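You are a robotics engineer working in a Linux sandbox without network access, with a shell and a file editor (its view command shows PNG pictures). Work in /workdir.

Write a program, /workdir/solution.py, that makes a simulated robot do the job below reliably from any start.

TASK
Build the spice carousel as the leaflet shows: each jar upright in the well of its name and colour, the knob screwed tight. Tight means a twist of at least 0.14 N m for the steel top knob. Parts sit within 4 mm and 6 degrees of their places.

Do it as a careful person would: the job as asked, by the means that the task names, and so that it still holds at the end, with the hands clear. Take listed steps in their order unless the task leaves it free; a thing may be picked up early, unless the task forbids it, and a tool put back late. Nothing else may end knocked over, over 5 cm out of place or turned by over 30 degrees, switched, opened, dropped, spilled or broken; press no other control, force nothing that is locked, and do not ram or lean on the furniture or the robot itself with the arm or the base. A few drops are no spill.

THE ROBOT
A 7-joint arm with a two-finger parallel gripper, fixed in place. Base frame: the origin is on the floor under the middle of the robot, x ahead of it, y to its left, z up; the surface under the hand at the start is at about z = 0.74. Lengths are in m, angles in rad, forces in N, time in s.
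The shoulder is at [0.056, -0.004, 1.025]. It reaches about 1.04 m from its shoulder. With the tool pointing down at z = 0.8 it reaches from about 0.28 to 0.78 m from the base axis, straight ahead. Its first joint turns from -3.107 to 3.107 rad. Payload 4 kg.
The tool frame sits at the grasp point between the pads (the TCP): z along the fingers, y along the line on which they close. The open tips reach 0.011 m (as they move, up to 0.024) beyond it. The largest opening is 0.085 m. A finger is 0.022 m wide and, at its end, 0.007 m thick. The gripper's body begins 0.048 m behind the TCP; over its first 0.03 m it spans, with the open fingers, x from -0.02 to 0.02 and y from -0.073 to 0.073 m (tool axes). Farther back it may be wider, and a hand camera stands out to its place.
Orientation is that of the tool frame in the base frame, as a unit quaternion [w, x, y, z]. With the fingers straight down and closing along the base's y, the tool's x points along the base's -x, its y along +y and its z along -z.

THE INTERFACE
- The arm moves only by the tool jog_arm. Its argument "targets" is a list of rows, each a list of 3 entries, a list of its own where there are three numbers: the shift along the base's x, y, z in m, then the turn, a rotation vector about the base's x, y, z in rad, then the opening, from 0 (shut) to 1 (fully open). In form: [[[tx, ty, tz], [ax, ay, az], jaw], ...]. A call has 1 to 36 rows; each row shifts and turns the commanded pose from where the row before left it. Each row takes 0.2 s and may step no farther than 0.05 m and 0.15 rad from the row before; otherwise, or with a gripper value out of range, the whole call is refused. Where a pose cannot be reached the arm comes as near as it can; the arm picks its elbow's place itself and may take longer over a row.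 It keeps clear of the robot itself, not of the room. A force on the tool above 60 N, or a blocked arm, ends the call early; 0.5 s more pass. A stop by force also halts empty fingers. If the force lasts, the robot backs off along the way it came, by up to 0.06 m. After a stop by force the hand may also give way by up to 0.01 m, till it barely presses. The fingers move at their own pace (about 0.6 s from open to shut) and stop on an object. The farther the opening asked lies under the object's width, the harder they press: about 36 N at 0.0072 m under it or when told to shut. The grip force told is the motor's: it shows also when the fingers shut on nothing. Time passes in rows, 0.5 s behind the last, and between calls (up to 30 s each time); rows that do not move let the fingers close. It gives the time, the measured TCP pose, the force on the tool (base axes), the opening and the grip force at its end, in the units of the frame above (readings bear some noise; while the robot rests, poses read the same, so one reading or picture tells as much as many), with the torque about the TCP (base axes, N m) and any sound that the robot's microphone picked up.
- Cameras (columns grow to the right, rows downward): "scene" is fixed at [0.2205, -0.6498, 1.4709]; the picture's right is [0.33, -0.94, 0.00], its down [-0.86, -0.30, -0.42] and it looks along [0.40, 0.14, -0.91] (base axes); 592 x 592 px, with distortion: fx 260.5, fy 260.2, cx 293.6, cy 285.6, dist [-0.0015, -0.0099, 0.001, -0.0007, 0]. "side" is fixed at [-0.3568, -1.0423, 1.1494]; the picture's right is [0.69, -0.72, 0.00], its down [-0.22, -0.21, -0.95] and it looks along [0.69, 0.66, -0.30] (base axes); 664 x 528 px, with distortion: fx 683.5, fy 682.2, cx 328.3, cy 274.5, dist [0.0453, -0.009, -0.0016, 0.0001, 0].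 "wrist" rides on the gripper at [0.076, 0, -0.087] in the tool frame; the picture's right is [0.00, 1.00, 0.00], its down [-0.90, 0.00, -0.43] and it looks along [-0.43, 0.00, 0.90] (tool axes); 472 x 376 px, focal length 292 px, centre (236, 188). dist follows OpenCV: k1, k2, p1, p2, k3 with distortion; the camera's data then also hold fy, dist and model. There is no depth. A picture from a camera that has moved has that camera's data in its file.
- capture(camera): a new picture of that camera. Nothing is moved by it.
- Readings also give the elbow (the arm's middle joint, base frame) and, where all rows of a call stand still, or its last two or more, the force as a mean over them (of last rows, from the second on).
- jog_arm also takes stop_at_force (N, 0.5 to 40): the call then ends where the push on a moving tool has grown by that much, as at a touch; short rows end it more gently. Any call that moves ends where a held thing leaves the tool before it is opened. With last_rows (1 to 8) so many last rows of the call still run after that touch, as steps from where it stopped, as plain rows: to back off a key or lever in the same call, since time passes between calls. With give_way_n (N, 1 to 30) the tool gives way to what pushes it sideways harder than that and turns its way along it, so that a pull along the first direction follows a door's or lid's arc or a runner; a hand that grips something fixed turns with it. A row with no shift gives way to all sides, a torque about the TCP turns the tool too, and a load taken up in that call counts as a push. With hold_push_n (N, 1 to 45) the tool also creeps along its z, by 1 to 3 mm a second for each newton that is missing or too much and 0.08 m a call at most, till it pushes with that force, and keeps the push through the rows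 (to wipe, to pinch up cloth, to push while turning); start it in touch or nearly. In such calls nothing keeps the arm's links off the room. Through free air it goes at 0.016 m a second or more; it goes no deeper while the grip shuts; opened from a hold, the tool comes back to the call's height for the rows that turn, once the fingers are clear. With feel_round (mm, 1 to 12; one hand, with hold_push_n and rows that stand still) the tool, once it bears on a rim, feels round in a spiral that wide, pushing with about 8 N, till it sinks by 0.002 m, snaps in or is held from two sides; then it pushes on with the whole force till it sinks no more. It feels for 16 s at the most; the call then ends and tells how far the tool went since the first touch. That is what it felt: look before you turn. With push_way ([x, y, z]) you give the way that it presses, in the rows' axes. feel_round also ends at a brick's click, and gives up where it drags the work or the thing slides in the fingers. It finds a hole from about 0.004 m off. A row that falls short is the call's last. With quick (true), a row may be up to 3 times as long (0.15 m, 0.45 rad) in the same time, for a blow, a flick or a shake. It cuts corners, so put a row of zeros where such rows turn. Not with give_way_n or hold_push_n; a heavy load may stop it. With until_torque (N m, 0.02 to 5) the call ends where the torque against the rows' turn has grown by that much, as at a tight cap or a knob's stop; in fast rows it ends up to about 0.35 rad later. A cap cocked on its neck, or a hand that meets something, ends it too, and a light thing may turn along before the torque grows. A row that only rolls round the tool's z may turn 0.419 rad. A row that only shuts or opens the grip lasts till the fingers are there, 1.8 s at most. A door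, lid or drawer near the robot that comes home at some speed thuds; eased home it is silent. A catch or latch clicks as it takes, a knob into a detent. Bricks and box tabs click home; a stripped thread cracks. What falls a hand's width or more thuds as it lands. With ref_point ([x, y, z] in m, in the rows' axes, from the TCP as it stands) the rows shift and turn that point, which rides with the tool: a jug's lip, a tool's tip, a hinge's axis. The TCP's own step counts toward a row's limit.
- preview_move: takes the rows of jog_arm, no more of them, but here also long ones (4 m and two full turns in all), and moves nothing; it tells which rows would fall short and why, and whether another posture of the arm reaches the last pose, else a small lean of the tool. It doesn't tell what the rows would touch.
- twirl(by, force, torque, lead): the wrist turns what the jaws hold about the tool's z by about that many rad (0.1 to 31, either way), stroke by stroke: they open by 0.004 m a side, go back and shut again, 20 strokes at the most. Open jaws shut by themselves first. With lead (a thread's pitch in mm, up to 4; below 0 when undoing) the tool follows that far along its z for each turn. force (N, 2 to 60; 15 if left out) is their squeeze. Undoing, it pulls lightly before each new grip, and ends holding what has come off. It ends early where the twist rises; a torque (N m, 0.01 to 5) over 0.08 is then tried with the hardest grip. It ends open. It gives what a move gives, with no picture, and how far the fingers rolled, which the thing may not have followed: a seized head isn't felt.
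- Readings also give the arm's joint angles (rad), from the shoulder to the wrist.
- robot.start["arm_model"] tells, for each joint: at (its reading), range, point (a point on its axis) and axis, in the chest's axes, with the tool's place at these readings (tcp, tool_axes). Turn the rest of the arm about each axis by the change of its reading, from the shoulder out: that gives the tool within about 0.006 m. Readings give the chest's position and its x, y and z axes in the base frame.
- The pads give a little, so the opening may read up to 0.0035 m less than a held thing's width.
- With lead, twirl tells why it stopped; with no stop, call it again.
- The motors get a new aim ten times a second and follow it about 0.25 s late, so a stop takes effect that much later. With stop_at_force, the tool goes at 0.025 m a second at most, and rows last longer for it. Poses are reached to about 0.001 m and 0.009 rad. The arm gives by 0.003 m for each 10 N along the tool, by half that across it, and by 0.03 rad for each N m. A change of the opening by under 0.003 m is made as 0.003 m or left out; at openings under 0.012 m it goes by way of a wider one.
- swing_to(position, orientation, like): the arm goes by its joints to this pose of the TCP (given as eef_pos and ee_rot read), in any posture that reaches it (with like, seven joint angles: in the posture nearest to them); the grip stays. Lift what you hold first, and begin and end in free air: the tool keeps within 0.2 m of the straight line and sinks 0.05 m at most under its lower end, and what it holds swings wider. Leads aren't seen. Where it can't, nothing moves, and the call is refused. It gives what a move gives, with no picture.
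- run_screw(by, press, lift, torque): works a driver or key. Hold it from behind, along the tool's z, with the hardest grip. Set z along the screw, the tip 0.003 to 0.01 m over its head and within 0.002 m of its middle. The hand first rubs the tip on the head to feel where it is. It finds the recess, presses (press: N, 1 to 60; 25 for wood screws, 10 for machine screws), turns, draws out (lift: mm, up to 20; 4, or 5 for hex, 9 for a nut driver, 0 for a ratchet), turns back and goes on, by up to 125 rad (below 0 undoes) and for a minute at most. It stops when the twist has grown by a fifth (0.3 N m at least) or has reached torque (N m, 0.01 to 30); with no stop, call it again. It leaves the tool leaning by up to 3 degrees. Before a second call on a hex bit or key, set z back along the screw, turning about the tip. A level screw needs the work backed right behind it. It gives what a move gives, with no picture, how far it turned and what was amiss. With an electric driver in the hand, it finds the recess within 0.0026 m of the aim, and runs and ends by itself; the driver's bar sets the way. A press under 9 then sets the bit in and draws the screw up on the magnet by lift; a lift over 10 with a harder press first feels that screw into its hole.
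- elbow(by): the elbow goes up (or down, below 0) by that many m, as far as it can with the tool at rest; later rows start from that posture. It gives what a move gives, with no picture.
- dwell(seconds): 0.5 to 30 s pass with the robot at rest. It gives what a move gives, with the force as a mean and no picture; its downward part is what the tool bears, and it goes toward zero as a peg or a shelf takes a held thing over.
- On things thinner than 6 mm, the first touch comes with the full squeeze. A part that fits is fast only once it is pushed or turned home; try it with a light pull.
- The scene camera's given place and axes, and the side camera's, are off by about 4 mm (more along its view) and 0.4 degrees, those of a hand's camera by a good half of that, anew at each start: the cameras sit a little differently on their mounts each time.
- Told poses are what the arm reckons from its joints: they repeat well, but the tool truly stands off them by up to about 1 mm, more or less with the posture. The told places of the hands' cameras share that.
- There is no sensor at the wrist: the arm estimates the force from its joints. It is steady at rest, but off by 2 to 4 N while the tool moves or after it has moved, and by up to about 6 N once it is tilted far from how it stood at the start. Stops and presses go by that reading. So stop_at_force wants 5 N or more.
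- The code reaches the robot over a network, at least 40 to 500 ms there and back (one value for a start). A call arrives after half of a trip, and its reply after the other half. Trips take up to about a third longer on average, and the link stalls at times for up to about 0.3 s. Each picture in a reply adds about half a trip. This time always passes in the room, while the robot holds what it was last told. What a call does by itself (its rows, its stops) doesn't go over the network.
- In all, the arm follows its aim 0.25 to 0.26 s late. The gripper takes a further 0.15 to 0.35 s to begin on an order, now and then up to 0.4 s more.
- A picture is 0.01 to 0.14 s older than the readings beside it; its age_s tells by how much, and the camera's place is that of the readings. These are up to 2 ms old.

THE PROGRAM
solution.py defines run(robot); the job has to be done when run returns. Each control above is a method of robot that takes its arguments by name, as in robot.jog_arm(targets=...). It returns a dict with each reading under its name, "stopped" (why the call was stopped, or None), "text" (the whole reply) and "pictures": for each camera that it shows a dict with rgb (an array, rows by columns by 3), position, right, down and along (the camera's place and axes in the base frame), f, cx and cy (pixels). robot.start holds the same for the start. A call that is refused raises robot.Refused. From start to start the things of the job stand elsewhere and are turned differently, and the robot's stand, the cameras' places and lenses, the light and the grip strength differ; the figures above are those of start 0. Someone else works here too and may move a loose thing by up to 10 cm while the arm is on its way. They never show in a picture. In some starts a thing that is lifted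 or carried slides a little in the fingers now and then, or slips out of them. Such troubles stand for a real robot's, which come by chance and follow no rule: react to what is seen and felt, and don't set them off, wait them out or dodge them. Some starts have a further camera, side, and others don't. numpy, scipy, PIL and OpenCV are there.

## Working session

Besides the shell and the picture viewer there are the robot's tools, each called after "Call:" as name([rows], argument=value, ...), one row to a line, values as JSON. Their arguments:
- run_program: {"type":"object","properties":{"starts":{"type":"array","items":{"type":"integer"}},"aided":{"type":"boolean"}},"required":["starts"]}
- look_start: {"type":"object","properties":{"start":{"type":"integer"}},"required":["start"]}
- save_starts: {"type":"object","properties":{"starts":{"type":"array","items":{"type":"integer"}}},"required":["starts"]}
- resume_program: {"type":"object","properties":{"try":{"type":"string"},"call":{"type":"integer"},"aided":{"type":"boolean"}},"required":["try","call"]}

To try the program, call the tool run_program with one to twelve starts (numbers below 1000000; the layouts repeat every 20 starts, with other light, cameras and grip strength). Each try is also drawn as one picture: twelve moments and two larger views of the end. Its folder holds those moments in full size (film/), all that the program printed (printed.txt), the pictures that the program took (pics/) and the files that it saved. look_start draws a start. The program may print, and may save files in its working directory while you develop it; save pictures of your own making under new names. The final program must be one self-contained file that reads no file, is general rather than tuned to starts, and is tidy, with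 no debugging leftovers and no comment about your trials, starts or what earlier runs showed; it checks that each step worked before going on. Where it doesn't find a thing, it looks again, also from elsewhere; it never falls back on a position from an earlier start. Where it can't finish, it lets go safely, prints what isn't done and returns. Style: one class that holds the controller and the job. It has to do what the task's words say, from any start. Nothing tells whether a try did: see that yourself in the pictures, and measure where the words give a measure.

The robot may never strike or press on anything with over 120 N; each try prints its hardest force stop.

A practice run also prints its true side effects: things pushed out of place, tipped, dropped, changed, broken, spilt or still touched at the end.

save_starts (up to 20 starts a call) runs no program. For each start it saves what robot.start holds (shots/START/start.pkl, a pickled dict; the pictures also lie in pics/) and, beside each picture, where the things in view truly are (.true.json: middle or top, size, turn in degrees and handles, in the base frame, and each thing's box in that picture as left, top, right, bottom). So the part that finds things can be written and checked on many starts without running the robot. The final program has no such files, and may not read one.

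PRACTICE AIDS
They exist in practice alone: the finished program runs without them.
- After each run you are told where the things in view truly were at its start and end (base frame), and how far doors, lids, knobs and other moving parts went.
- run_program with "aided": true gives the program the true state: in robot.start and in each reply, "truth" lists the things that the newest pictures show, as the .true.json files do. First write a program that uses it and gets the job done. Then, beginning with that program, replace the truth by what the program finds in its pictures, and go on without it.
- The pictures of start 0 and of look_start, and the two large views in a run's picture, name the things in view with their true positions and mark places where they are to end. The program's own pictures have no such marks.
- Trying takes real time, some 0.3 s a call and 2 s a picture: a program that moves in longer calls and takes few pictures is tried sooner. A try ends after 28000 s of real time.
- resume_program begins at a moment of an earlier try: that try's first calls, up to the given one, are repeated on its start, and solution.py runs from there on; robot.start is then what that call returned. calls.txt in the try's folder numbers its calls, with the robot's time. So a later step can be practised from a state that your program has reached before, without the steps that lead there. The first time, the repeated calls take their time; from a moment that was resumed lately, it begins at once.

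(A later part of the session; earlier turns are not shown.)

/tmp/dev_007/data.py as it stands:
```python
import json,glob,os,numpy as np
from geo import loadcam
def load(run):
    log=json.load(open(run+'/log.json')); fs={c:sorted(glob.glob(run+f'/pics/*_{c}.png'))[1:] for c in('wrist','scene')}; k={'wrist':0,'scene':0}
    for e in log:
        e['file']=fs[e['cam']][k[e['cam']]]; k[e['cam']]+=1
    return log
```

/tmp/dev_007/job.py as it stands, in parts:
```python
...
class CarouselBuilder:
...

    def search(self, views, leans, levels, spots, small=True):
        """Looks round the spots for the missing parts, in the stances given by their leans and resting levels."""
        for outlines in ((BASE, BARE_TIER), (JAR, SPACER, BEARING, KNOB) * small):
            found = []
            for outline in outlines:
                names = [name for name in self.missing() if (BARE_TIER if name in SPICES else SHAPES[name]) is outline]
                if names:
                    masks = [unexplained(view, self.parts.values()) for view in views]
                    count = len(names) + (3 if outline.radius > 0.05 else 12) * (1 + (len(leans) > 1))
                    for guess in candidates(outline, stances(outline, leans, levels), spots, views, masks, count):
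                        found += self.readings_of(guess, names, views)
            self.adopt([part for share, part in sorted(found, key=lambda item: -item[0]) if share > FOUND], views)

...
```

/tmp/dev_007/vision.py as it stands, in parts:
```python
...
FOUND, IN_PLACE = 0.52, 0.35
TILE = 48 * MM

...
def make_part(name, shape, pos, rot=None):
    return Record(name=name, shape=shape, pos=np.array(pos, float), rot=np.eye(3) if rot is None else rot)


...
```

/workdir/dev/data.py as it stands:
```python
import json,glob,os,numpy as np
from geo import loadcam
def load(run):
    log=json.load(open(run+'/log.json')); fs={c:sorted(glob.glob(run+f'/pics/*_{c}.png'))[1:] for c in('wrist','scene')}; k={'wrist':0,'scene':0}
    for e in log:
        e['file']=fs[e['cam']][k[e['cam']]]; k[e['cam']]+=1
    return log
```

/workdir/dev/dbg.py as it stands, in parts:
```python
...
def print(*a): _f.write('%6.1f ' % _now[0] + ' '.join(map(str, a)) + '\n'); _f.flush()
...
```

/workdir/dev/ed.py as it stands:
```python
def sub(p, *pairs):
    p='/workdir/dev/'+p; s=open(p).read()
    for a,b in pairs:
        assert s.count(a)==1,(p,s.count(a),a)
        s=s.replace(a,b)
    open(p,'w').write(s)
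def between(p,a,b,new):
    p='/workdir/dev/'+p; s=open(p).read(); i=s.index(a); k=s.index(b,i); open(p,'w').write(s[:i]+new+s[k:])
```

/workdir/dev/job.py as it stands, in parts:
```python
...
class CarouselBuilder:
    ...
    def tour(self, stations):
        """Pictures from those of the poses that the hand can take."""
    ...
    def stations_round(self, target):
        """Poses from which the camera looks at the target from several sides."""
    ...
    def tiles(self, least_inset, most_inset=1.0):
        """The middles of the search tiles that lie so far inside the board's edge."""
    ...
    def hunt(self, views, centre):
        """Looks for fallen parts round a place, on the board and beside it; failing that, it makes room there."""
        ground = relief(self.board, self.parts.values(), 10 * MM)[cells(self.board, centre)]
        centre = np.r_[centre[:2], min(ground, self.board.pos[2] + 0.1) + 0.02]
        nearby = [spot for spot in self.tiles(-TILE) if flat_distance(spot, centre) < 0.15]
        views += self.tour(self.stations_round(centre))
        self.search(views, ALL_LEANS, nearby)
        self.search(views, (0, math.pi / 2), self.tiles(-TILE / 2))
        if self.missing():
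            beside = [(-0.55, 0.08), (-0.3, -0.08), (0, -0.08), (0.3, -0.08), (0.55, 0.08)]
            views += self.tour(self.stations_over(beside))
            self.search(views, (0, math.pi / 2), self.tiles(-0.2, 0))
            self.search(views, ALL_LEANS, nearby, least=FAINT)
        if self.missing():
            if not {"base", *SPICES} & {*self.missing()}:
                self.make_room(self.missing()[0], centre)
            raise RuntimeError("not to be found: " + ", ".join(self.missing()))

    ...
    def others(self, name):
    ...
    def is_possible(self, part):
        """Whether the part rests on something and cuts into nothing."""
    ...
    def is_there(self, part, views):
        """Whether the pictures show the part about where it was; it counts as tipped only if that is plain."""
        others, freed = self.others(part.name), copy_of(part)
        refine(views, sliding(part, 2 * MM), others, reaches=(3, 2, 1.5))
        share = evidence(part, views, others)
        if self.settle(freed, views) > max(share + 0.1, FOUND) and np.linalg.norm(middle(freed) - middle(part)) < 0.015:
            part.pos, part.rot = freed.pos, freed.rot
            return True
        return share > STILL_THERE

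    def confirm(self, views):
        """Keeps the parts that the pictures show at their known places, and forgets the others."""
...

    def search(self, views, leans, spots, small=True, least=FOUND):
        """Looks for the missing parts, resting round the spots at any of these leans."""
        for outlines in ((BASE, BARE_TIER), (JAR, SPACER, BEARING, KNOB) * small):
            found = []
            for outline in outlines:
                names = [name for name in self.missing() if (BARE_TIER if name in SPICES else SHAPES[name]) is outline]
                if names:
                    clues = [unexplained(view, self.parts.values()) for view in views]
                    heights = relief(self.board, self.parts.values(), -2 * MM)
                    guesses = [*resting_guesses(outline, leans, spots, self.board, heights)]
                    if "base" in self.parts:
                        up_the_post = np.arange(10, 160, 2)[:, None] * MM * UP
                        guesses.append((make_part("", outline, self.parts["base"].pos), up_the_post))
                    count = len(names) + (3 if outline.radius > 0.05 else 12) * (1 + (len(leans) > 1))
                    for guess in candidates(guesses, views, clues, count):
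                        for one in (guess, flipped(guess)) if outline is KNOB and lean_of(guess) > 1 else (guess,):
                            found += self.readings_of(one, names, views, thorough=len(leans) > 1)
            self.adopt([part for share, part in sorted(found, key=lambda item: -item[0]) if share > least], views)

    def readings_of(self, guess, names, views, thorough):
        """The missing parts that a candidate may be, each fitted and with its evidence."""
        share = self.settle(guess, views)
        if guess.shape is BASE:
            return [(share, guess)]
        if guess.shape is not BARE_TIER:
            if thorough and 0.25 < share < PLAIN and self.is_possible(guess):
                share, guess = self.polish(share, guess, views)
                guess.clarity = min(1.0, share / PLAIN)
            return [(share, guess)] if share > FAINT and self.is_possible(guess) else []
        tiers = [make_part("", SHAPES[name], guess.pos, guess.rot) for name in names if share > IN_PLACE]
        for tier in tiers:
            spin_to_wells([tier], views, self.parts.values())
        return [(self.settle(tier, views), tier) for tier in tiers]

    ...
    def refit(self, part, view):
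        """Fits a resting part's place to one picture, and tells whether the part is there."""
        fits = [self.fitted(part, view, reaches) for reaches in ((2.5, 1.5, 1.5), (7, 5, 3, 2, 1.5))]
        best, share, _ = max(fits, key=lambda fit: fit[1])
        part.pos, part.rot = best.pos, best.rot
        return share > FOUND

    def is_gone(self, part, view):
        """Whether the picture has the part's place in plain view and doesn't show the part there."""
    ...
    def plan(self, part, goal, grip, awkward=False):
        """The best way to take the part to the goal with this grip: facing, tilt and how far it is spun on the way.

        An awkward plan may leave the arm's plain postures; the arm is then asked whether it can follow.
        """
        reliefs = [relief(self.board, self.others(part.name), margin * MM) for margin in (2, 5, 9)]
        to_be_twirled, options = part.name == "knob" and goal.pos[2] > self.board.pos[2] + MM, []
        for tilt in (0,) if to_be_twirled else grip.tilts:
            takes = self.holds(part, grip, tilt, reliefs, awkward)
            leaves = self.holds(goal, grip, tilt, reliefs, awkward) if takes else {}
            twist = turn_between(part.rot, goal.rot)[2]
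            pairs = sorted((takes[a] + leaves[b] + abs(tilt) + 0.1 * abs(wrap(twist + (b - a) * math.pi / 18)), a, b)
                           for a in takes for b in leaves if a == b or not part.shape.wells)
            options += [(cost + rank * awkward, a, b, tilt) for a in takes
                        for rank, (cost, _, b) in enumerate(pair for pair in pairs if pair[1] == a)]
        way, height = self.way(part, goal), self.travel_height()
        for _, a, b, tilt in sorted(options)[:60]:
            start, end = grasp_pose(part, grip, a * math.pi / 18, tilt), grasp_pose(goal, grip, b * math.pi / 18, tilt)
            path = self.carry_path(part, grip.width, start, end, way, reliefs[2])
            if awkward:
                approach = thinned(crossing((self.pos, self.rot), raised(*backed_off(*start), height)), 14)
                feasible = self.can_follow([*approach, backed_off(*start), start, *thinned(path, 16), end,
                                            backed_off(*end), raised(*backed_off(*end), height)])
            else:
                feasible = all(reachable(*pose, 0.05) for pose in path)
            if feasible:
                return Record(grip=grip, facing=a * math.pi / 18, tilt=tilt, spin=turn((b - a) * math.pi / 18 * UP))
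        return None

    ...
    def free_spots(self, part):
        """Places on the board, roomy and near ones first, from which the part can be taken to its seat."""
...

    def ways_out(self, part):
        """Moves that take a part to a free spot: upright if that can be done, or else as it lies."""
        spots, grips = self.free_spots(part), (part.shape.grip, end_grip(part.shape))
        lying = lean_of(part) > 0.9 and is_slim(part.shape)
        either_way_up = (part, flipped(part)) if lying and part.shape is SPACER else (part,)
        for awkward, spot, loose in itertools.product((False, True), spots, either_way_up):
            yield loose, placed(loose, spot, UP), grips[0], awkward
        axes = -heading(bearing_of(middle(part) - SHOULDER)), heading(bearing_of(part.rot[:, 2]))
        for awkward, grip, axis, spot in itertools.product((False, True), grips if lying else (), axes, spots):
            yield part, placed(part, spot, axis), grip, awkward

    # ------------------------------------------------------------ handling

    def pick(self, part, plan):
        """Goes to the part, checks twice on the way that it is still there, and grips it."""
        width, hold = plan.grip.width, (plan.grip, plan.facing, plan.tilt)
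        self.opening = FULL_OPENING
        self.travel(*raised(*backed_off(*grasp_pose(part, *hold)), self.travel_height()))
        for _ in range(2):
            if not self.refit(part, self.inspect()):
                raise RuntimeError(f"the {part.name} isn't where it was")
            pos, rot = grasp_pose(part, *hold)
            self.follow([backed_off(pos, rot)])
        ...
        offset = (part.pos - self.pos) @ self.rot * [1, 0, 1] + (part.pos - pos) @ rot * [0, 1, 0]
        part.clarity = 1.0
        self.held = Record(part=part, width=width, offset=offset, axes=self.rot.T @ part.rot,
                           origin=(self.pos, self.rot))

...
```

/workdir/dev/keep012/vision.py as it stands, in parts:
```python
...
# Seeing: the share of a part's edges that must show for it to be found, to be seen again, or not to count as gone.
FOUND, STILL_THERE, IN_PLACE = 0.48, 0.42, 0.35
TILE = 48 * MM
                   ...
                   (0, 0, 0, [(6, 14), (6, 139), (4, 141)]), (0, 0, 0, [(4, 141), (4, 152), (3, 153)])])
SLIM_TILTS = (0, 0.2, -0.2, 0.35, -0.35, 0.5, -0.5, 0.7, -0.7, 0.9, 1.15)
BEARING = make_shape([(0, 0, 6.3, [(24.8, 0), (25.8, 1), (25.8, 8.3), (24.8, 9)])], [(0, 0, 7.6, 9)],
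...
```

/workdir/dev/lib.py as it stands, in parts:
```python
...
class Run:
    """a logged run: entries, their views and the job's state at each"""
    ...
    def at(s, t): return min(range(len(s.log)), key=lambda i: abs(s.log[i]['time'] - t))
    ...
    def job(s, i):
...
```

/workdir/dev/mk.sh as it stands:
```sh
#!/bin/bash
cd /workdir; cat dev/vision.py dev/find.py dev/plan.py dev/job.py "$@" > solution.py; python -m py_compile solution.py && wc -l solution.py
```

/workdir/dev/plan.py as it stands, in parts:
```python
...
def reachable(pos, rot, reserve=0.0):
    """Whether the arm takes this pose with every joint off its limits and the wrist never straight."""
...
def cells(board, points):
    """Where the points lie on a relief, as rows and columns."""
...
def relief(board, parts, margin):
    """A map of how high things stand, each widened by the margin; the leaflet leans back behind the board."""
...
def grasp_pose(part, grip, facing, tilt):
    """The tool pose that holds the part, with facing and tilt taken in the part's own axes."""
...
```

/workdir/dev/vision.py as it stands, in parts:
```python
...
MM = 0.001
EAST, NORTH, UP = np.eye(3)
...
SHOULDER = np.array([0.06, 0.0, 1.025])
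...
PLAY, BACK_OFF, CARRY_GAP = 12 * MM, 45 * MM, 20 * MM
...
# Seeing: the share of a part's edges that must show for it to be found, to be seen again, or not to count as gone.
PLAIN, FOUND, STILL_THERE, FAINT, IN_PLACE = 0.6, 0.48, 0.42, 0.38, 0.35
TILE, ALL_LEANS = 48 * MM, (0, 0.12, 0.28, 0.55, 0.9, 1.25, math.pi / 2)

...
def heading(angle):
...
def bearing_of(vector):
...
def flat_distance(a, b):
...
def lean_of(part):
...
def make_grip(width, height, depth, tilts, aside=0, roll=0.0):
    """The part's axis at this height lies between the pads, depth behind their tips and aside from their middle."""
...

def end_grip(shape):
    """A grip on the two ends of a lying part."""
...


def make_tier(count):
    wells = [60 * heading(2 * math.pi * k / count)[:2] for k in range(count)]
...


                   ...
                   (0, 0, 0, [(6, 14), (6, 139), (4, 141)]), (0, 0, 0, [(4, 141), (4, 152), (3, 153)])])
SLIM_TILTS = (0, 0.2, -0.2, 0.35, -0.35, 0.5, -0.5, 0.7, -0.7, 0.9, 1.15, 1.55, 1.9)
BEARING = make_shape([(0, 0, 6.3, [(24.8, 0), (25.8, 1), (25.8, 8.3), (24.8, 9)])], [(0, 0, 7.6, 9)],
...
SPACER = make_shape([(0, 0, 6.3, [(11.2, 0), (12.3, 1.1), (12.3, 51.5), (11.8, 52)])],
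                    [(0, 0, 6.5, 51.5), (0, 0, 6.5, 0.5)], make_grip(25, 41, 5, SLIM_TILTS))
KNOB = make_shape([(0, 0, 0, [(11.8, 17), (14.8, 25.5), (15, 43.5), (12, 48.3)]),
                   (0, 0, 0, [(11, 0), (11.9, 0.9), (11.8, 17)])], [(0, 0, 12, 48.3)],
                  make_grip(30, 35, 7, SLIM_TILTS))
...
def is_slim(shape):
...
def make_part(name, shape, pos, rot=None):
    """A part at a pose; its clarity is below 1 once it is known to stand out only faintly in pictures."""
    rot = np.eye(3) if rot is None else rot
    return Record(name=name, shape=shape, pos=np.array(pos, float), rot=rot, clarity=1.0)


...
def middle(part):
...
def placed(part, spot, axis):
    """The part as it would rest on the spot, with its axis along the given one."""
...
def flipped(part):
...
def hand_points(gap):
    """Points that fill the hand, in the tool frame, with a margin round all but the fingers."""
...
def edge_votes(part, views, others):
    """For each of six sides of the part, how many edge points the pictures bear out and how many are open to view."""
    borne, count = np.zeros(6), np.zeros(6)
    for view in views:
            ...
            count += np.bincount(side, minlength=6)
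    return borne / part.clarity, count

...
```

```bash
cd /workdir/dev; python3 - <<'EOF'
from ed import *
sub('vision.py',("0.7, -0.7, 0.9, 1.15, 1.55, 1.9)","0.7, -0.7, 0.9, 1.15)"),
('''PLAIN, FOUND, STILL_THERE, FAINT, IN_PLACE = 0.6, 0.48, 0.42, 0.38, 0.35''','''FOUND, STILL_THERE, IN_PLACE = 0.48, 0.42, 0.35'''),
('''    """A part at a pose; its clarity is below 1 once it is known to stand out only faintly in pictures."""
    rot = np.eye(3) if rot is None else rot
    return Record(name=name, shape=shape, pos=np.array(pos, float), rot=rot, clarity=1.0)
''','''    return Record(name=name, shape=shape, pos=np.array(pos, float), rot=np.eye(3) if rot is None else rot)
'''),
("borne / part.clarity, count","borne, count"))
between('vision.py','def end_grip(shape):','def make_tier','''def lying_grips(shape):
    """Grips on a lying part that are shallow enough to clear the rim of a well: across it, and on its two ends."""
    width, length, square_on = shape.grip.width / MM, shape.height / MM, math.pi / 2
    return (make_grip(width, 0.65 * length, width / 2 - 11, (square_on, square_on - 0.25, square_on + 0.25)),
            make_grip(length, length / 2, 1, (square_on, -square_on), roll=square_on))


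''')
between('job.py','''    def ways_out(self, part):''','''    # ------------------------------------------------------------ handling''','''    def ways_out(self, part):
        """Moves that take a part to a free spot: upright if that can be done, or else lying."""
        spots, lying = self.free_spots(part), lean_of(part) > 0.9 and is_slim(part.shape)
        either_way_up = (part, flipped(part)) if lying and part.shape is SPACER else (part,)
        for awkward, spot, loose in itertools.product((False, True), spots, either_way_up):
            yield loose, placed(loose, spot, UP), part.shape.grip, awkward
        if lying:
            axes = -heading(bearing_of(middle(part) - SHOULDER)), heading(bearing_of(part.rot[:, 2]))
            for awkward, grip, axis, spot in itertools.product((False, True), lying_grips(part.shape), axes, spots):
                yield part, placed(part, spot, axis), grip, awkward

''')
sub('job.py',
('''            self.search(views, ALL_LEANS, nearby, least=FAINT)
''',''),
('''        nearby = [spot for spot in self.tiles(-TILE) if flat_distance(spot, centre) < 0.15]
        views += self.tour(self.stations_round(centre))
        self.search(views, ALL_LEANS, nearby)
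''','''        views += self.tour(self.stations_round(centre))
        nearby = [spot for spot in self.tiles(-TILE) if flat_distance(spot, centre) < 0.15]
        self.search(views, (0, 0.12, 0.28, 0.55, 0.9, 1.25, math.pi / 2), nearby)
'''),
(", small=True, least=FOUND):",", small=True):"),
("if share > least], views)","if share > FOUND], views)"),
('''            if thorough and 0.25 < share < PLAIN and self.is_possible(guess):''','''            if thorough and 0.25 < share < 0.65 and self.is_possible(guess):'''),
('''                guess.clarity = min(1.0, share / PLAIN)
''',''),
("if share > FAINT and self.is_possible(guess)","if share > FOUND and self.is_possible(guess)"),
('''        part.clarity = 1.0
''',''),
('''        return share > FOUND

    def is_gone''','''        return share > STILL_THERE

    def is_gone'''))
sub('vision.py',('''TILE, ALL_LEANS = 48 * MM, (0, 0.12, 0.28, 0.55, 0.9, 1.25, math.pi / 2)''','TILE = 48 * MM'))
EOF
cd ..; dev/mk.sh; python3 dev/c7.py 61 64 > /tmp/o1 2>&1 & python3 dev/c7.py 65 70; wait; cat /tmp/o1
```

```text
1475 solution.py
65 knob [-0.047  0.007  0.126] 1.58 14
    cannot knob 4s
    aside thyme side tilt 0 moved 161 9s
    cannot knob 4s
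    aside juniper side tilt 0 moved 132 7s
    cannot knob 4s
    the hand can't get at the knob
  -> False
70 spacer [-0.056  0.012  0.041] 1.46 8
    cannot spacer 10s
    aside chili side tilt 0 moved 161 8s
    cannot spacer 9s
    aside cayenne side tilt 0 moved 250 5s
    aside spacer side tilt 1.8207963267948966 moved 272 8s
    install cayenne
    install chili
    aside spacer side tilt 1.15 moved 0 8s
    install spacer
  -> True
61 salt [-0.056 -0.102  0.02 ] 1.57 12
    aside salt ends tilt -1.5707963267948966 moved 86 8s
    aside salt side tilt 1.15 moved 0 5s
    install salt
  -> True
64 spacer [-0.024 -0.01   0.044] 1.34 8
    cannot spacer 11s
    aside cayenne side tilt 0 moved 235 8s
    cannot spacer 10s
    aside chili side tilt 0 moved 206 8s
    cannot spacer 7s
    aside turmeric side tilt 0 moved 351 5s
    aside spacer ends tilt 1.5707963267948966 moved 322 10s
    install chili
    install cayenne
    install turmeric
    aside spacer side tilt 1.15 moved 0 6s
    install spacer
  -> True
```

```bash
cd /workdir; cat > dev/c8.py <<'EOF'
from lib import *
R=Run('011_start65'); j=R.job(R.at(866)); j.held=None
p=j.parts['knob']=make_part('knob',KNOB,*pickle.load(open('dev/true65.pkl','rb')))
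for n in ('thyme','juniper'): del j.parts[n]
tier=j.parts['bamboo tier']; print(tier.pos, middle(p)-tier.pos, [(tier.rot@w).round(3) for w in tier.shape.wells])
h=relief(j.board,j.others('knob'),2*MM); h0=relief(j.board,j.others('knob'),0)
for g in lying_grips(KNOB):
  for tilt in g.tilts:
    out=[]
    for s in range(36):
        pose=grasp_pose(p,g,s*math.pi/18,tilt)
        if pose[1][2,2]<-0.8:
            pts=hand_points(g.width+PLAY)@pose[1].T+pose[0]; room=pts[:,2]-h[cells(j.board,pts)]; k=room.argmin()
            out.append((s,round(room[k]*1000,1),(hand_points(g.width+PLAY)[k]*1000).round().tolist(),reachable(*pose,0.12)))
    print(round(tilt,2),out)
EOF
python3 dev/c8.py | sed 's/np.float64//g'
```

```text
[ 0.4626 -0.4465  0.8603] [-0.0467  0.0069  0.0189] [array([ 0.042, -0.043,  0.004]), array([0.043, 0.042, 0.004]), array([-0.042,  0.043,  0.004]), array([-0.043, -0.042,  0.004])]
1.57 [(0, (0.2), [11.0, 28.0, 22.0], True), (1, (-4.5), [11.0, 28.0, 22.0], True), (2, (-9.0), [11.0, 28.0, 22.0], False), (3, (-13.1), [11.0, 28.0, 22.0], False), (32, (-12.7), [0.0, -34.0, 16.0], False), (33, (-9.9), [-11.0, -28.0, 22.0], True), (34, (-5.7), [0.0, -28.0, 22.0], True), (35, (-1.0), [0.0, -28.0, 22.0], True)]
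1.32 [(0, (-2.4), [11.0, 28.0, 22.0], True), (1, (-7.1), [11.0, 28.0, 22.0], True), (2, (-11.4), [11.0, 28.0, 22.0], False), (3, (-14.1), [6.0, 28.0, 22.0], False), (33, (-8.7), [6.0, -34.0, 16.0], True), (34, (-5.6), [0.0, -28.0, 22.0], True), (35, (-0.9), [0.0, -28.0, 22.0], True)]
1.82 [(0, (-2.2), [-11.0, 28.0, 22.0], True), (1, (-6.9), [-11.0, 28.0, 22.0], True), (2, (-11.2), [-11.0, 28.0, 22.0], False), (3, (-15.1), [-11.0, 28.0, 22.0], False), (33, (-12.3), [-11.0, -28.0, 22.0], False), (34, (-8.1), [-11.0, -28.0, 22.0], True), (35, (-3.5), [-11.0, -28.0, 22.0], True)]
1.57 [(0, (-16.2), [0.0, 43.0, 13.0], True), (1, (-15.1), [-6.0, 43.0, 13.0], True), (2, (-14.6), [-6.0, 43.0, 13.0], True), (3, (-14.6), [6.0, 37.0, 19.0], True), (32, (-20.9), [-6.0, 43.0, 13.0], False), (33, (-19.4), [-6.0, 43.0, 13.0], True), (34, (-18.1), [-6.0, 43.0, 13.0], True), (35, (-16.9), [-6.0, 43.0, 13.0], True)]
-1.57 [(14, (-20.9), [6.0, -43.0, 13.0], False), (15, (-19.4), [6.0, -43.0, 13.0], True), (16, (-18.1), [6.0, -43.0, 13.0], True), (17, (-16.9), [6.0, -43.0, 13.0], True), (18, (-16.2), [0.0, -43.0, 13.0], True), (19, (-15.1), [6.0, -43.0, 13.0], True), (20, (-14.6), [6.0, -43.0, 13.0], True), (21, (-14.6), [-6.0, -37.0, 19.0], True)]
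```

```bash
cd /workdir/dev; python3 - <<'EOF'
from ed import *
sub('job.py',('''part.name == "knob" and goal.pos[2] > self.board.pos[2] + MM, []''','''part.name == "knob" and goal.pos[2] > self.board.pos[2] + 0.1, []'''))
EOF
cd ..; dev/mk.sh; python3 dev/c7.py 65; dev/mk.sh dev/dbg.py dev/inj.py
```

```text
1475 solution.py
65 knob [-0.047  0.007  0.126] 1.58 14
    cannot knob 5s
    aside thyme side tilt 0 moved 161 9s
    cannot knob 5s
    aside juniper side tilt 0 moved 132 8s
    aside knob side tilt 1.5707963267948966 moved 152 3s
    install juniper
    install thyme
    aside knob side tilt 1.3207963267948966 moved 0 3s
    aside knob side tilt 1.5707963267948966 moved 0 2s
    aside knob side tilt 1.5707963267948966 moved 0 2s
    aside knob side tilt 1.5707963267948966 moved 0 2s
    aside knob side tilt 1.5707963267948966 moved 0 2s
    aside knob side tilt 1.5707963267948966 moved 0 2s
    aside knob side tilt 1.5707963267948966 moved 0 2s
    aside knob side tilt 1.5707963267948966 moved 0 2s
    aside knob side tilt 1.5707963267948966 moved 0 2s
  -> False
1573 solution.py
```

Call:
run_program(starts=[61,62,63,64,65,66,68,70], aided=true)

```text
start 61: the program ran to its end; ended at 1336 s after 615 calls; force stops 0; side effects: sc lower was dropped, not set down; sc race was dropped, not set down; sc clove was dropped, not set down; picture: runs/013_start61/film.png
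truly, at the start (base frame, m): carousel base middle [0.451, -0.451, 0.829], turned -135.0 degrees; steel bearing middle [0.431, -0.274, 0.756], turned -135.0 degrees; chili jar middle [0.73, -0.272, 0.781], turned -149.0 degrees; cayenne jar middle [0.611, -0.151, 0.781], turned -126.0 degrees; turmeric jar middle [0.722, -0.161, 0.781], turned -115.0 degrees; sumac jar middle [0.662, -0.101, 0.781], turned -141.0 degrees; pepper jar middle [0.67, -0.212, 0.781], turned -132.0 degrees; walnut tier middle [0.585, -0.318, 0.768], turned -135.0 degrees; thyme jar middle [0.211, -0.669, 0.781], turned -149.0 degrees; juniper jar middle [0.1, -0.659, 0.781], turned -126.0 degrees; salt jar middle [0.16, -0.719, 0.781], turned -115.0 degrees; clove jar middle [0.151, -0.608, 0.781], turned -141.0 degrees; bamboo tier middle [0.318, -0.583, 0.768], turned -135.0 degrees; black spacer middle [0.296, -0.415, 0.778], turned -135.0 degrees; steel top knob middle [0.236, -0.468, 0.776], turned -135.0 degrees; wide grey board middle [0.423, -0.422, 0.746], turned -135.0 degrees
truly, at the end (base frame, m): carousel base middle [0.451, -0.451, 0.829], turned -135.0 degrees; steel bearing middle [0.451, -0.451, 0.77], turned -94.0 degrees; chili jar middle [0.408, -0.41, 0.808], turned -149.0 degrees; cayenne jar middle [0.398, -0.48, 0.808], turned -124.0 degrees; turmeric jar middle [0.463, -0.511, 0.808], turned -123.0 degrees; sumac jar middle [0.51, -0.459, 0.808], turned -139.0 degrees; pepper jar middle [0.477, -0.397, 0.808], turned -130.0 degrees; walnut tier middle [0.451, -0.451, 0.791], turned -133.0 degrees; thyme jar middle [0.407, -0.411, 0.892], turned -151.0 degrees; juniper jar middle [0.411, -0.495, 0.892], turned -129.0 degrees; salt jar middle [0.496, -0.491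, 0.892], turned -115.0 degrees; clove jar middle [0.49, -0.406, 0.892], turned -5.0 degrees; bamboo tier middle [0.451, -0.451, 0.875], turned -132.0 degrees; black spacer middle [0.451, -0.451, 0.833], turned -135.0 degrees; steel top knob middle [0.451, -0.451, 0.916], turned -132.0 degrees

start 62: the program ran to its end; ended at 2629 s after 1011 calls; force stops 0; side effects: none; picture: runs/013_start62/film.png
truly, at the start (base frame, m): carousel base middle [0.447, -0.454, 0.829], turned -136.0 degrees; steel bearing middle [0.429, -0.277, 0.756], turned -136.0 degrees; chili jar middle [0.728, -0.279, 0.781], turned -150.0 degrees; cayenne jar middle [0.61, -0.157, 0.781], turned -127.0 degrees; turmeric jar middle [0.721, -0.168, 0.781], turned -116.0 degrees; sumac jar middle [0.662, -0.107, 0.781], turned -142.0 degrees; pepper jar middle [0.669, -0.218, 0.781], turned -133.0 degrees; walnut tier middle [0.582, -0.323, 0.768], turned -136.0 degrees; thyme jar middle [0.204, -0.669, 0.781], turned -150.0 degrees; juniper jar middle [0.093, -0.657, 0.781], turned -127.0 degrees; salt jar middle [0.152, -0.719, 0.781], turned -116.0 degrees; clove jar middle [0.144, -0.607, 0.781], turned -142.0 degrees; bamboo tier middle [0.312, -0.585, 0.768], turned -136.0 degrees; black spacer middle [0.292, -0.416, 0.778], turned -136.0 degrees; steel top knob middle [0.231, -0.468, 0.776], turned -136.0 degrees; wide grey board middle [0.419, -0.425, 0.746], turned -136.0 degrees
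truly, at the end (base frame, m): carousel base middle [0.447, -0.454, 0.829], turned -136.0 degrees; steel bearing middle [0.448, -0.455, 0.77], turned -136.0 degrees; chili jar middle [0.41, -0.408, 0.808], turned -155.0 degrees; cayenne jar middle [0.392, -0.475, 0.808], turned -129.0 degrees; turmeric jar middle [0.451, -0.513, 0.808], turned -122.0 degrees; sumac jar middle [0.505, -0.469, 0.808], turned -142.0 degrees; pepper jar middle [0.479, -0.403, 0.808], turned -127.0 degrees; walnut tier middle [0.447, -0.454, 0.791], turned -141.0 degrees; thyme jar middle [0.406, -0.41, 0.892], turned -148.0 degrees; juniper jar middle [0.316, -0.592, 0.781], turned -124.0 degrees; salt jar middle [0.489, -0.498, 0.892], turned -111.0 degrees; clove jar middle [0.493, -0.414, 0.892], turned 32.0 degrees; bamboo tier middle [0.447, -0.454, 0.875], turned -137.0 degrees; black spacer middle [0.447, -0.454, 0.833], turned -136.0 degrees; steel top knob middle [0.288, -0.451, 0.776], turned -42.0 degrees; herb rub tin middle [0.921, 0.161, 0.752], turned -124.0 degrees

start 63: the program ran to its end; ended at 1474 s after 696 calls; force stops 0; side effects: none; picture: runs/013_start63/film.png
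truly, at the start (base frame, m): carousel base middle [0.442, -0.458, 0.829], turned -134.0 degrees; steel bearing middle [0.417, -0.282, 0.756], turned -134.0 degrees; chili jar middle [0.716, -0.272, 0.781], turned -148.0 degrees; cayenne jar middle [0.593, -0.155, 0.781], turned -125.0 degrees; turmeric jar middle [0.704, -0.161, 0.781], turned -114.0 degrees; sumac jar middle [0.643, -0.103, 0.781], turned -140.0 degrees; pepper jar middle [0.655, -0.213, 0.781], turned -131.0 degrees; walnut tier middle [0.572, -0.322, 0.768], turned -134.0 degrees; thyme jar middle [0.207, -0.682, 0.781], turned -148.0 degrees; juniper jar middle [0.096, -0.675, 0.781], turned -125.0 degrees; salt jar middle [0.158, -0.734, 0.781], turned -114.0 degrees; clove jar middle [0.146, -0.623, 0.781], turned -140.0 degrees; bamboo tier middle [0.312, -0.594, 0.768], turned -134.0 degrees; black spacer middle [0.286, -0.426, 0.778], turned -134.0 degrees; steel top knob middle [0.227, -0.481, 0.776], turned -134.0 degrees
truly, at the end (base frame, m): carousel base middle [0.442, -0.458, 0.829], turned -134.0 degrees; steel bearing middle [0.441, -0.458, 0.77], turned -131.0 degrees; chili jar middle [0.401, -0.415, 0.808], turned -146.0 degrees; cayenne jar middle [0.389, -0.484, 0.808], turned -123.0 degrees; turmeric jar middle [0.453, -0.517, 0.808], turned -113.0 degrees; sumac jar middle [0.501, -0.467, 0.808], turned 135.0 degrees; pepper jar middle [0.468, -0.404, 0.808], turned -140.0 degrees; walnut tier middle [0.442, -0.458, 0.791], turned -135.0 degrees; thyme jar middle [0.402, -0.412, 0.892], turned -144.0 degrees; juniper jar middle [0.096, -0.675, 0.781], turned -125.0 degrees; salt jar middle [0.443, -0.571, 0.772], turned 177.0 degrees; clove jar middle [0.486,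 -0.416, 0.892], turned -135.0 degrees; bamboo tier middle [0.442, -0.458, 0.875], turned -138.0 degrees; black spacer middle [0.442, -0.458, 0.833], turned -135.0 degrees; steel top knob middle [0.227, -0.481, 0.776], turned -134.0 degrees

start 64: the program ran to its end; ended at 2711 s after 1154 calls; force stops 0; side effects: none; picture: runs/013_start64/film.png
truly, at the start (base frame, m): carousel base middle [0.451, -0.426, 0.829], turned -134.0 degrees; steel bearing middle [0.428, -0.249, 0.756], turned -134.0 degrees; chili jar middle [0.728, -0.243, 0.781], turned -148.0 degrees; cayenne jar middle [0.606, -0.124, 0.781], turned -125.0 degrees; turmeric jar middle [0.718, -0.132, 0.781], turned -114.0 degrees; sumac jar middle [0.657, -0.073, 0.781], turned -140.0 degrees; pepper jar middle [0.667, -0.184, 0.781], turned -131.0 degrees; walnut tier middle [0.583, -0.291, 0.768], turned -134.0 degrees; thyme jar middle [0.214, -0.647, 0.781], turned -148.0 degrees; juniper jar middle [0.103, -0.639, 0.781], turned -125.0 degrees; salt jar middle [0.164, -0.699, 0.781], turned -114.0 degrees; clove jar middle [0.154, -0.588, 0.781], turned -140.0 degrees; bamboo tier middle [0.32, -0.56, 0.768], turned -134.0 degrees; black spacer middle [0.296, -0.392, 0.778], turned -134.0 degrees; steel top knob middle [0.236, -0.446, 0.776], turned -134.0 degrees; wide grey board middle [0.423, -0.398, 0.746], turned -134.0 degrees
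truly, at the end (base frame, m): carousel base middle [0.452, -0.426, 0.829], turned -134.0 degrees; steel bearing middle [0.451, -0.426, 0.77], turned -134.0 degrees; chili jar middle [0.409, -0.385, 0.808], turned -147.0 degrees; cayenne jar middle [0.398, -0.455, 0.808], turned -149.0 degrees; turmeric jar middle [0.462, -0.484, 0.808], turned -113.0 degrees; sumac jar middle [0.511, -0.434, 0.808], turned -137.0 degrees; pepper jar middle [0.478, -0.373, 0.808], turned -128.0 degrees; walnut tier middle [0.452, -0.426, 0.791], turned -134.0 degrees; thyme jar middle [0.407, -0.386, 0.892], turned -150.0 degrees; juniper jar middle [0.326, -0.57, 0.781], turned -126.0 degrees; salt jar middle [0.497, -0.466, 0.892], turned -115.0 degrees; clove jar middle [0.491, -0.381, 0.892], turned -141.0 degrees; bamboo tier middle [0.452, -0.426, 0.875], turned -131.0 degrees; black spacer middle [0.452, -0.426, 0.833], turned -138.0 degrees; steel top knob middle [0.42, -0.432, 0.881], turned -155.0 degrees; wide grey board middle [0.423, -0.398, 0.746], turned -134.0 degrees

start 65: the program ran to its end; ended at 1473 s after 671 calls; force stops 0; side effects: sc race was dropped, not set down; sc lower was dropped, not set down; sc thyme was dropped, not set down; picture: runs/013_start65/film.png
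truly, at the start (base frame, m): carousel base middle [0.462, -0.446, 0.829], turned -134.0 degrees; steel bearing middle [0.439, -0.27, 0.756], turned -134.0 degrees; chili jar middle [0.738, -0.263, 0.781], turned -148.0 degrees; cayenne jar middle [0.616, -0.144, 0.781], turned -125.0 degrees; turmeric jar middle [0.728, -0.152, 0.781], turned -114.0 degrees; sumac jar middle [0.667, -0.093, 0.781], turned -140.0 degrees; pepper jar middle [0.677, -0.203, 0.781], turned -131.0 degrees; walnut tier middle [0.593, -0.311, 0.768], turned -134.0 degrees; thyme jar middle [0.226, -0.668, 0.781], turned -148.0 degrees; juniper jar middle [0.115, -0.661, 0.781], turned -125.0 degrees; salt jar middle [0.176, -0.72, 0.781], turned -114.0 degrees; clove jar middle [0.165, -0.609, 0.781], turned -140.0 degrees; bamboo tier middle [0.331, -0.581, 0.768], turned -134.0 degrees; black spacer middle [0.306, -0.413, 0.778], turned -134.0 degrees; steel top knob middle [0.247, -0.467, 0.776], turned -134.0 degrees; wide grey board middle [0.434, -0.418, 0.746], turned -134.0 degrees
truly, at the end (base frame, m): carousel base middle [0.463, -0.446, 0.829], turned -134.0 degrees; steel bearing middle [0.462, -0.446, 0.77], turned 68.0 degrees; chili jar middle [0.42, -0.405, 0.808], turned -146.0 degrees; cayenne jar middle [0.409, -0.475, 0.808], turned -92.0 degrees; turmeric jar middle [0.474, -0.506, 0.808], turned -122.0 degrees; sumac jar middle [0.522, -0.454, 0.808], turned -138.0 degrees; pepper jar middle [0.488, -0.393, 0.808], turned -139.0 degrees; walnut tier middle [0.463, -0.447, 0.791], turned -134.0 degrees; thyme jar middle [0.422, -0.404, 0.892], turned -103.0 degrees; juniper jar middle [0.42, -0.488, 0.892], turned -121.0 degrees; salt jar middle [0.505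, -0.488, 0.892], turned -109.0 degrees; clove jar middle [0.505, -0.404, 0.892], turned -133.0 degrees; bamboo tier middle [0.463, -0.446, 0.875], turned -135.0 degrees; black spacer middle [0.463, -0.447, 0.833], turned 5.0 degrees; steel top knob middle [0.463, -0.446, 0.917], turned -129.0 degrees

start 66: the program ran to its end; ended at 1334 s after 586 calls; force stops 0; side effects: none; picture: runs/013_start66/film.png
truly, at the start (base frame, m): carousel base middle [0.454, -0.429, 0.829], turned -136.0 degrees; steel bearing middle [0.436, -0.252, 0.756], turned -136.0 degrees; chili jar middle [0.736, -0.255, 0.781], turned -150.0 degrees; cayenne jar middle [0.618, -0.132, 0.781], turned -127.0 degrees; turmeric jar middle [0.729, -0.144, 0.781], turned -116.0 degrees; sumac jar middle [0.67, -0.083, 0.781], turned -142.0 degrees; pepper jar middle [0.677, -0.194, 0.781], turned -133.0 degrees; walnut tier middle [0.589, -0.299, 0.768], turned -136.0 degrees; thyme jar middle [0.21, -0.643, 0.781], turned -150.0 degrees; juniper jar middle [0.099, -0.631, 0.781], turned -127.0 degrees; salt jar middle [0.158, -0.693, 0.781], turned -116.0 degrees; clove jar middle [0.151, -0.582, 0.781], turned -142.0 degrees; bamboo tier middle [0.318, -0.559, 0.768], turned -136.0 degrees; black spacer middle [0.299, -0.391, 0.778], turned -136.0 degrees; steel top knob middle [0.238, -0.443, 0.776], turned -136.0 degrees
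truly, at the end (base frame, m): carousel base middle [0.454, -0.429, 0.829], turned -136.0 degrees; steel bearing middle [0.454, -0.43, 0.77], turned -126.0 degrees; chili jar middle [0.414, -0.386, 0.808], turned -150.0 degrees; cayenne jar middle [0.401, -0.454, 0.808], turned -126.0 degrees; turmeric jar middle [0.461, -0.489, 0.808], turned -115.0 degrees; sumac jar middle [0.512, -0.441, 0.808], turned -144.0 degrees; pepper jar middle [0.483, -0.377, 0.808], turned -133.0 degrees; walnut tier middle [0.454, -0.429, 0.791], turned -137.0 degrees; thyme jar middle [0.41, -0.388, 0.892], turned -46.0 degrees; juniper jar middle [0.413, -0.473, 0.892], turned -131.0 degrees; salt jar middle [0.498, -0.469, 0.892], turned -108.0 degrees; clove jar middle [0.494, -0.385, 0.892], turned -144.0 degrees; bamboo tier middle [0.454, -0.429, 0.875], turned -133.0 degrees; black spacer middle [0.454, -0.43, 0.833], turned -48.0 degrees; steel top knob middle [0.454, -0.429, 0.917], turned -131.0 degrees

start 68: the program ran to its end; ended at 1361 s after 598 calls; force stops 0; side effects: sc race was dropped, not set down; sc upper was dropped, not set down; sc clove was dropped, not set down; picture: runs/013_start68/film.png
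truly, at the start (base frame, m): carousel base middle [0.455, -0.441, 0.829], turned -135.0 degrees; steel bearing middle [0.435, -0.264, 0.756], turned -135.0 degrees; chili jar middle [0.735, -0.264, 0.781], turned -149.0 degrees; cayenne jar middle [0.616, -0.143, 0.781], turned -126.0 degrees; turmeric jar middle [0.727, -0.153, 0.781], turned -115.0 degrees; sumac jar middle [0.667, -0.092, 0.781], turned -141.0 degrees; pepper jar middle [0.675, -0.203, 0.781], turned -132.0 degrees; walnut tier middle [0.589, -0.309, 0.768], turned -135.0 degrees; thyme jar middle [0.214, -0.658, 0.781], turned -149.0 degrees; juniper jar middle [0.103, -0.648, 0.781], turned -126.0 degrees; salt jar middle [0.162, -0.708, 0.781], turned -115.0 degrees; clove jar middle [0.154, -0.597, 0.781], turned -141.0 degrees; bamboo tier middle [0.321, -0.573, 0.768], turned -135.0 degrees; black spacer middle [0.3, -0.405, 0.778], turned -135.0 degrees; steel top knob middle [0.239, -0.457, 0.776], turned -135.0 degrees; wide grey board middle [0.427, -0.413, 0.746], turned -135.0 degrees
truly, at the end (base frame, m): carousel base middle [0.455, -0.441, 0.829], turned -136.0 degrees; steel bearing middle [0.455, -0.442, 0.77], turned -134.0 degrees; chili jar middle [0.413, -0.399, 0.808], turned -150.0 degrees; cayenne jar middle [0.402, -0.467, 0.808], turned -127.0 degrees; turmeric jar middle [0.464, -0.5, 0.808], turned -115.0 degrees; sumac jar middle [0.514, -0.452, 0.808], turned -142.0 degrees; pepper jar middle [0.483, -0.388, 0.808], turned -132.0 degrees; walnut tier middle [0.455, -0.442, 0.791], turned -136.0 degrees; thyme jar middle [0.415, -0.398, 0.892], turned -145.0 degrees; juniper jar middle [0.411, -0.482, 0.892], turned -123.0 degrees; salt jar middle [0.497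, -0.484, 0.892], turned -117.0 degrees; clove jar middle [0.498, -0.4, 0.892], turned 57.0 degrees; bamboo tier middle [0.455, -0.441, 0.875], turned -136.0 degrees; black spacer middle [0.455, -0.442, 0.833], turned -93.0 degrees; steel top knob middle [0.455, -0.441, 0.917], turned -130.0 degrees

start 70: the program ran to its end; ended at 1236 s after 586 calls; force stops 0; side effects: none; picture: runs/013_start70/film.png
truly, at the start (base frame, m): carousel base middle [0.452, -0.434, 0.829], turned -134.0 degrees; steel bearing middle [0.428, -0.258, 0.756], turned -134.0 degrees; chili jar middle [0.727, -0.25, 0.781], turned -148.0 degrees; cayenne jar middle [0.605, -0.132, 0.781], turned -125.0 degrees; turmeric jar middle [0.716, -0.139, 0.781], turned -114.0 degrees; sumac jar middle [0.655, -0.08, 0.781], turned -140.0 degrees; pepper jar middle [0.666, -0.191, 0.781], turned -131.0 degrees; walnut tier middle [0.582, -0.299, 0.768], turned -134.0 degrees; thyme jar middle [0.216, -0.657, 0.781], turned -148.0 degrees; juniper jar middle [0.105, -0.65, 0.781], turned -125.0 degrees; salt jar middle [0.166, -0.709, 0.781], turned -114.0 degrees; clove jar middle [0.155, -0.598, 0.781], turned -140.0 degrees; bamboo tier middle [0.321, -0.57, 0.768], turned -134.0 degrees; black spacer middle [0.296, -0.402, 0.778], turned -134.0 degrees; steel top knob middle [0.236, -0.456, 0.776], turned -134.0 degrees
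truly, at the end (base frame, m): carousel base middle [0.452, -0.434, 0.829], turned -134.0 degrees; steel bearing middle [0.452, -0.435, 0.77], turned -133.0 degrees; chili jar middle [0.408, -0.393, 0.808], turned -147.0 degrees; cayenne jar middle [0.4, -0.463, 0.808], turned -113.0 degrees; turmeric jar middle [0.463, -0.495, 0.808], turned -106.0 degrees; sumac jar middle [0.512, -0.443, 0.808], turned -137.0 degrees; pepper jar middle [0.478, -0.38, 0.808], turned -138.0 degrees; walnut tier middle [0.452, -0.435, 0.791], turned -134.0 degrees; thyme jar middle [0.407, -0.395, 0.892], turned -147.0 degrees; juniper jar middle [0.414, -0.48, 0.892], turned -134.0 degrees; salt jar middle [0.499, -0.473, 0.892], turned -115.0 degrees; clove jar middle [0.491, -0.387, 0.892], turned -138.0 degrees; bamboo tier middle [0.452, -0.434, 0.875], turned -130.0 degrees; black spacer middle [0.452, -0.435, 0.833], turned -125.0 degrees; steel top knob middle [0.452, -0.434, 0.917], turned -129.0 degrees
```

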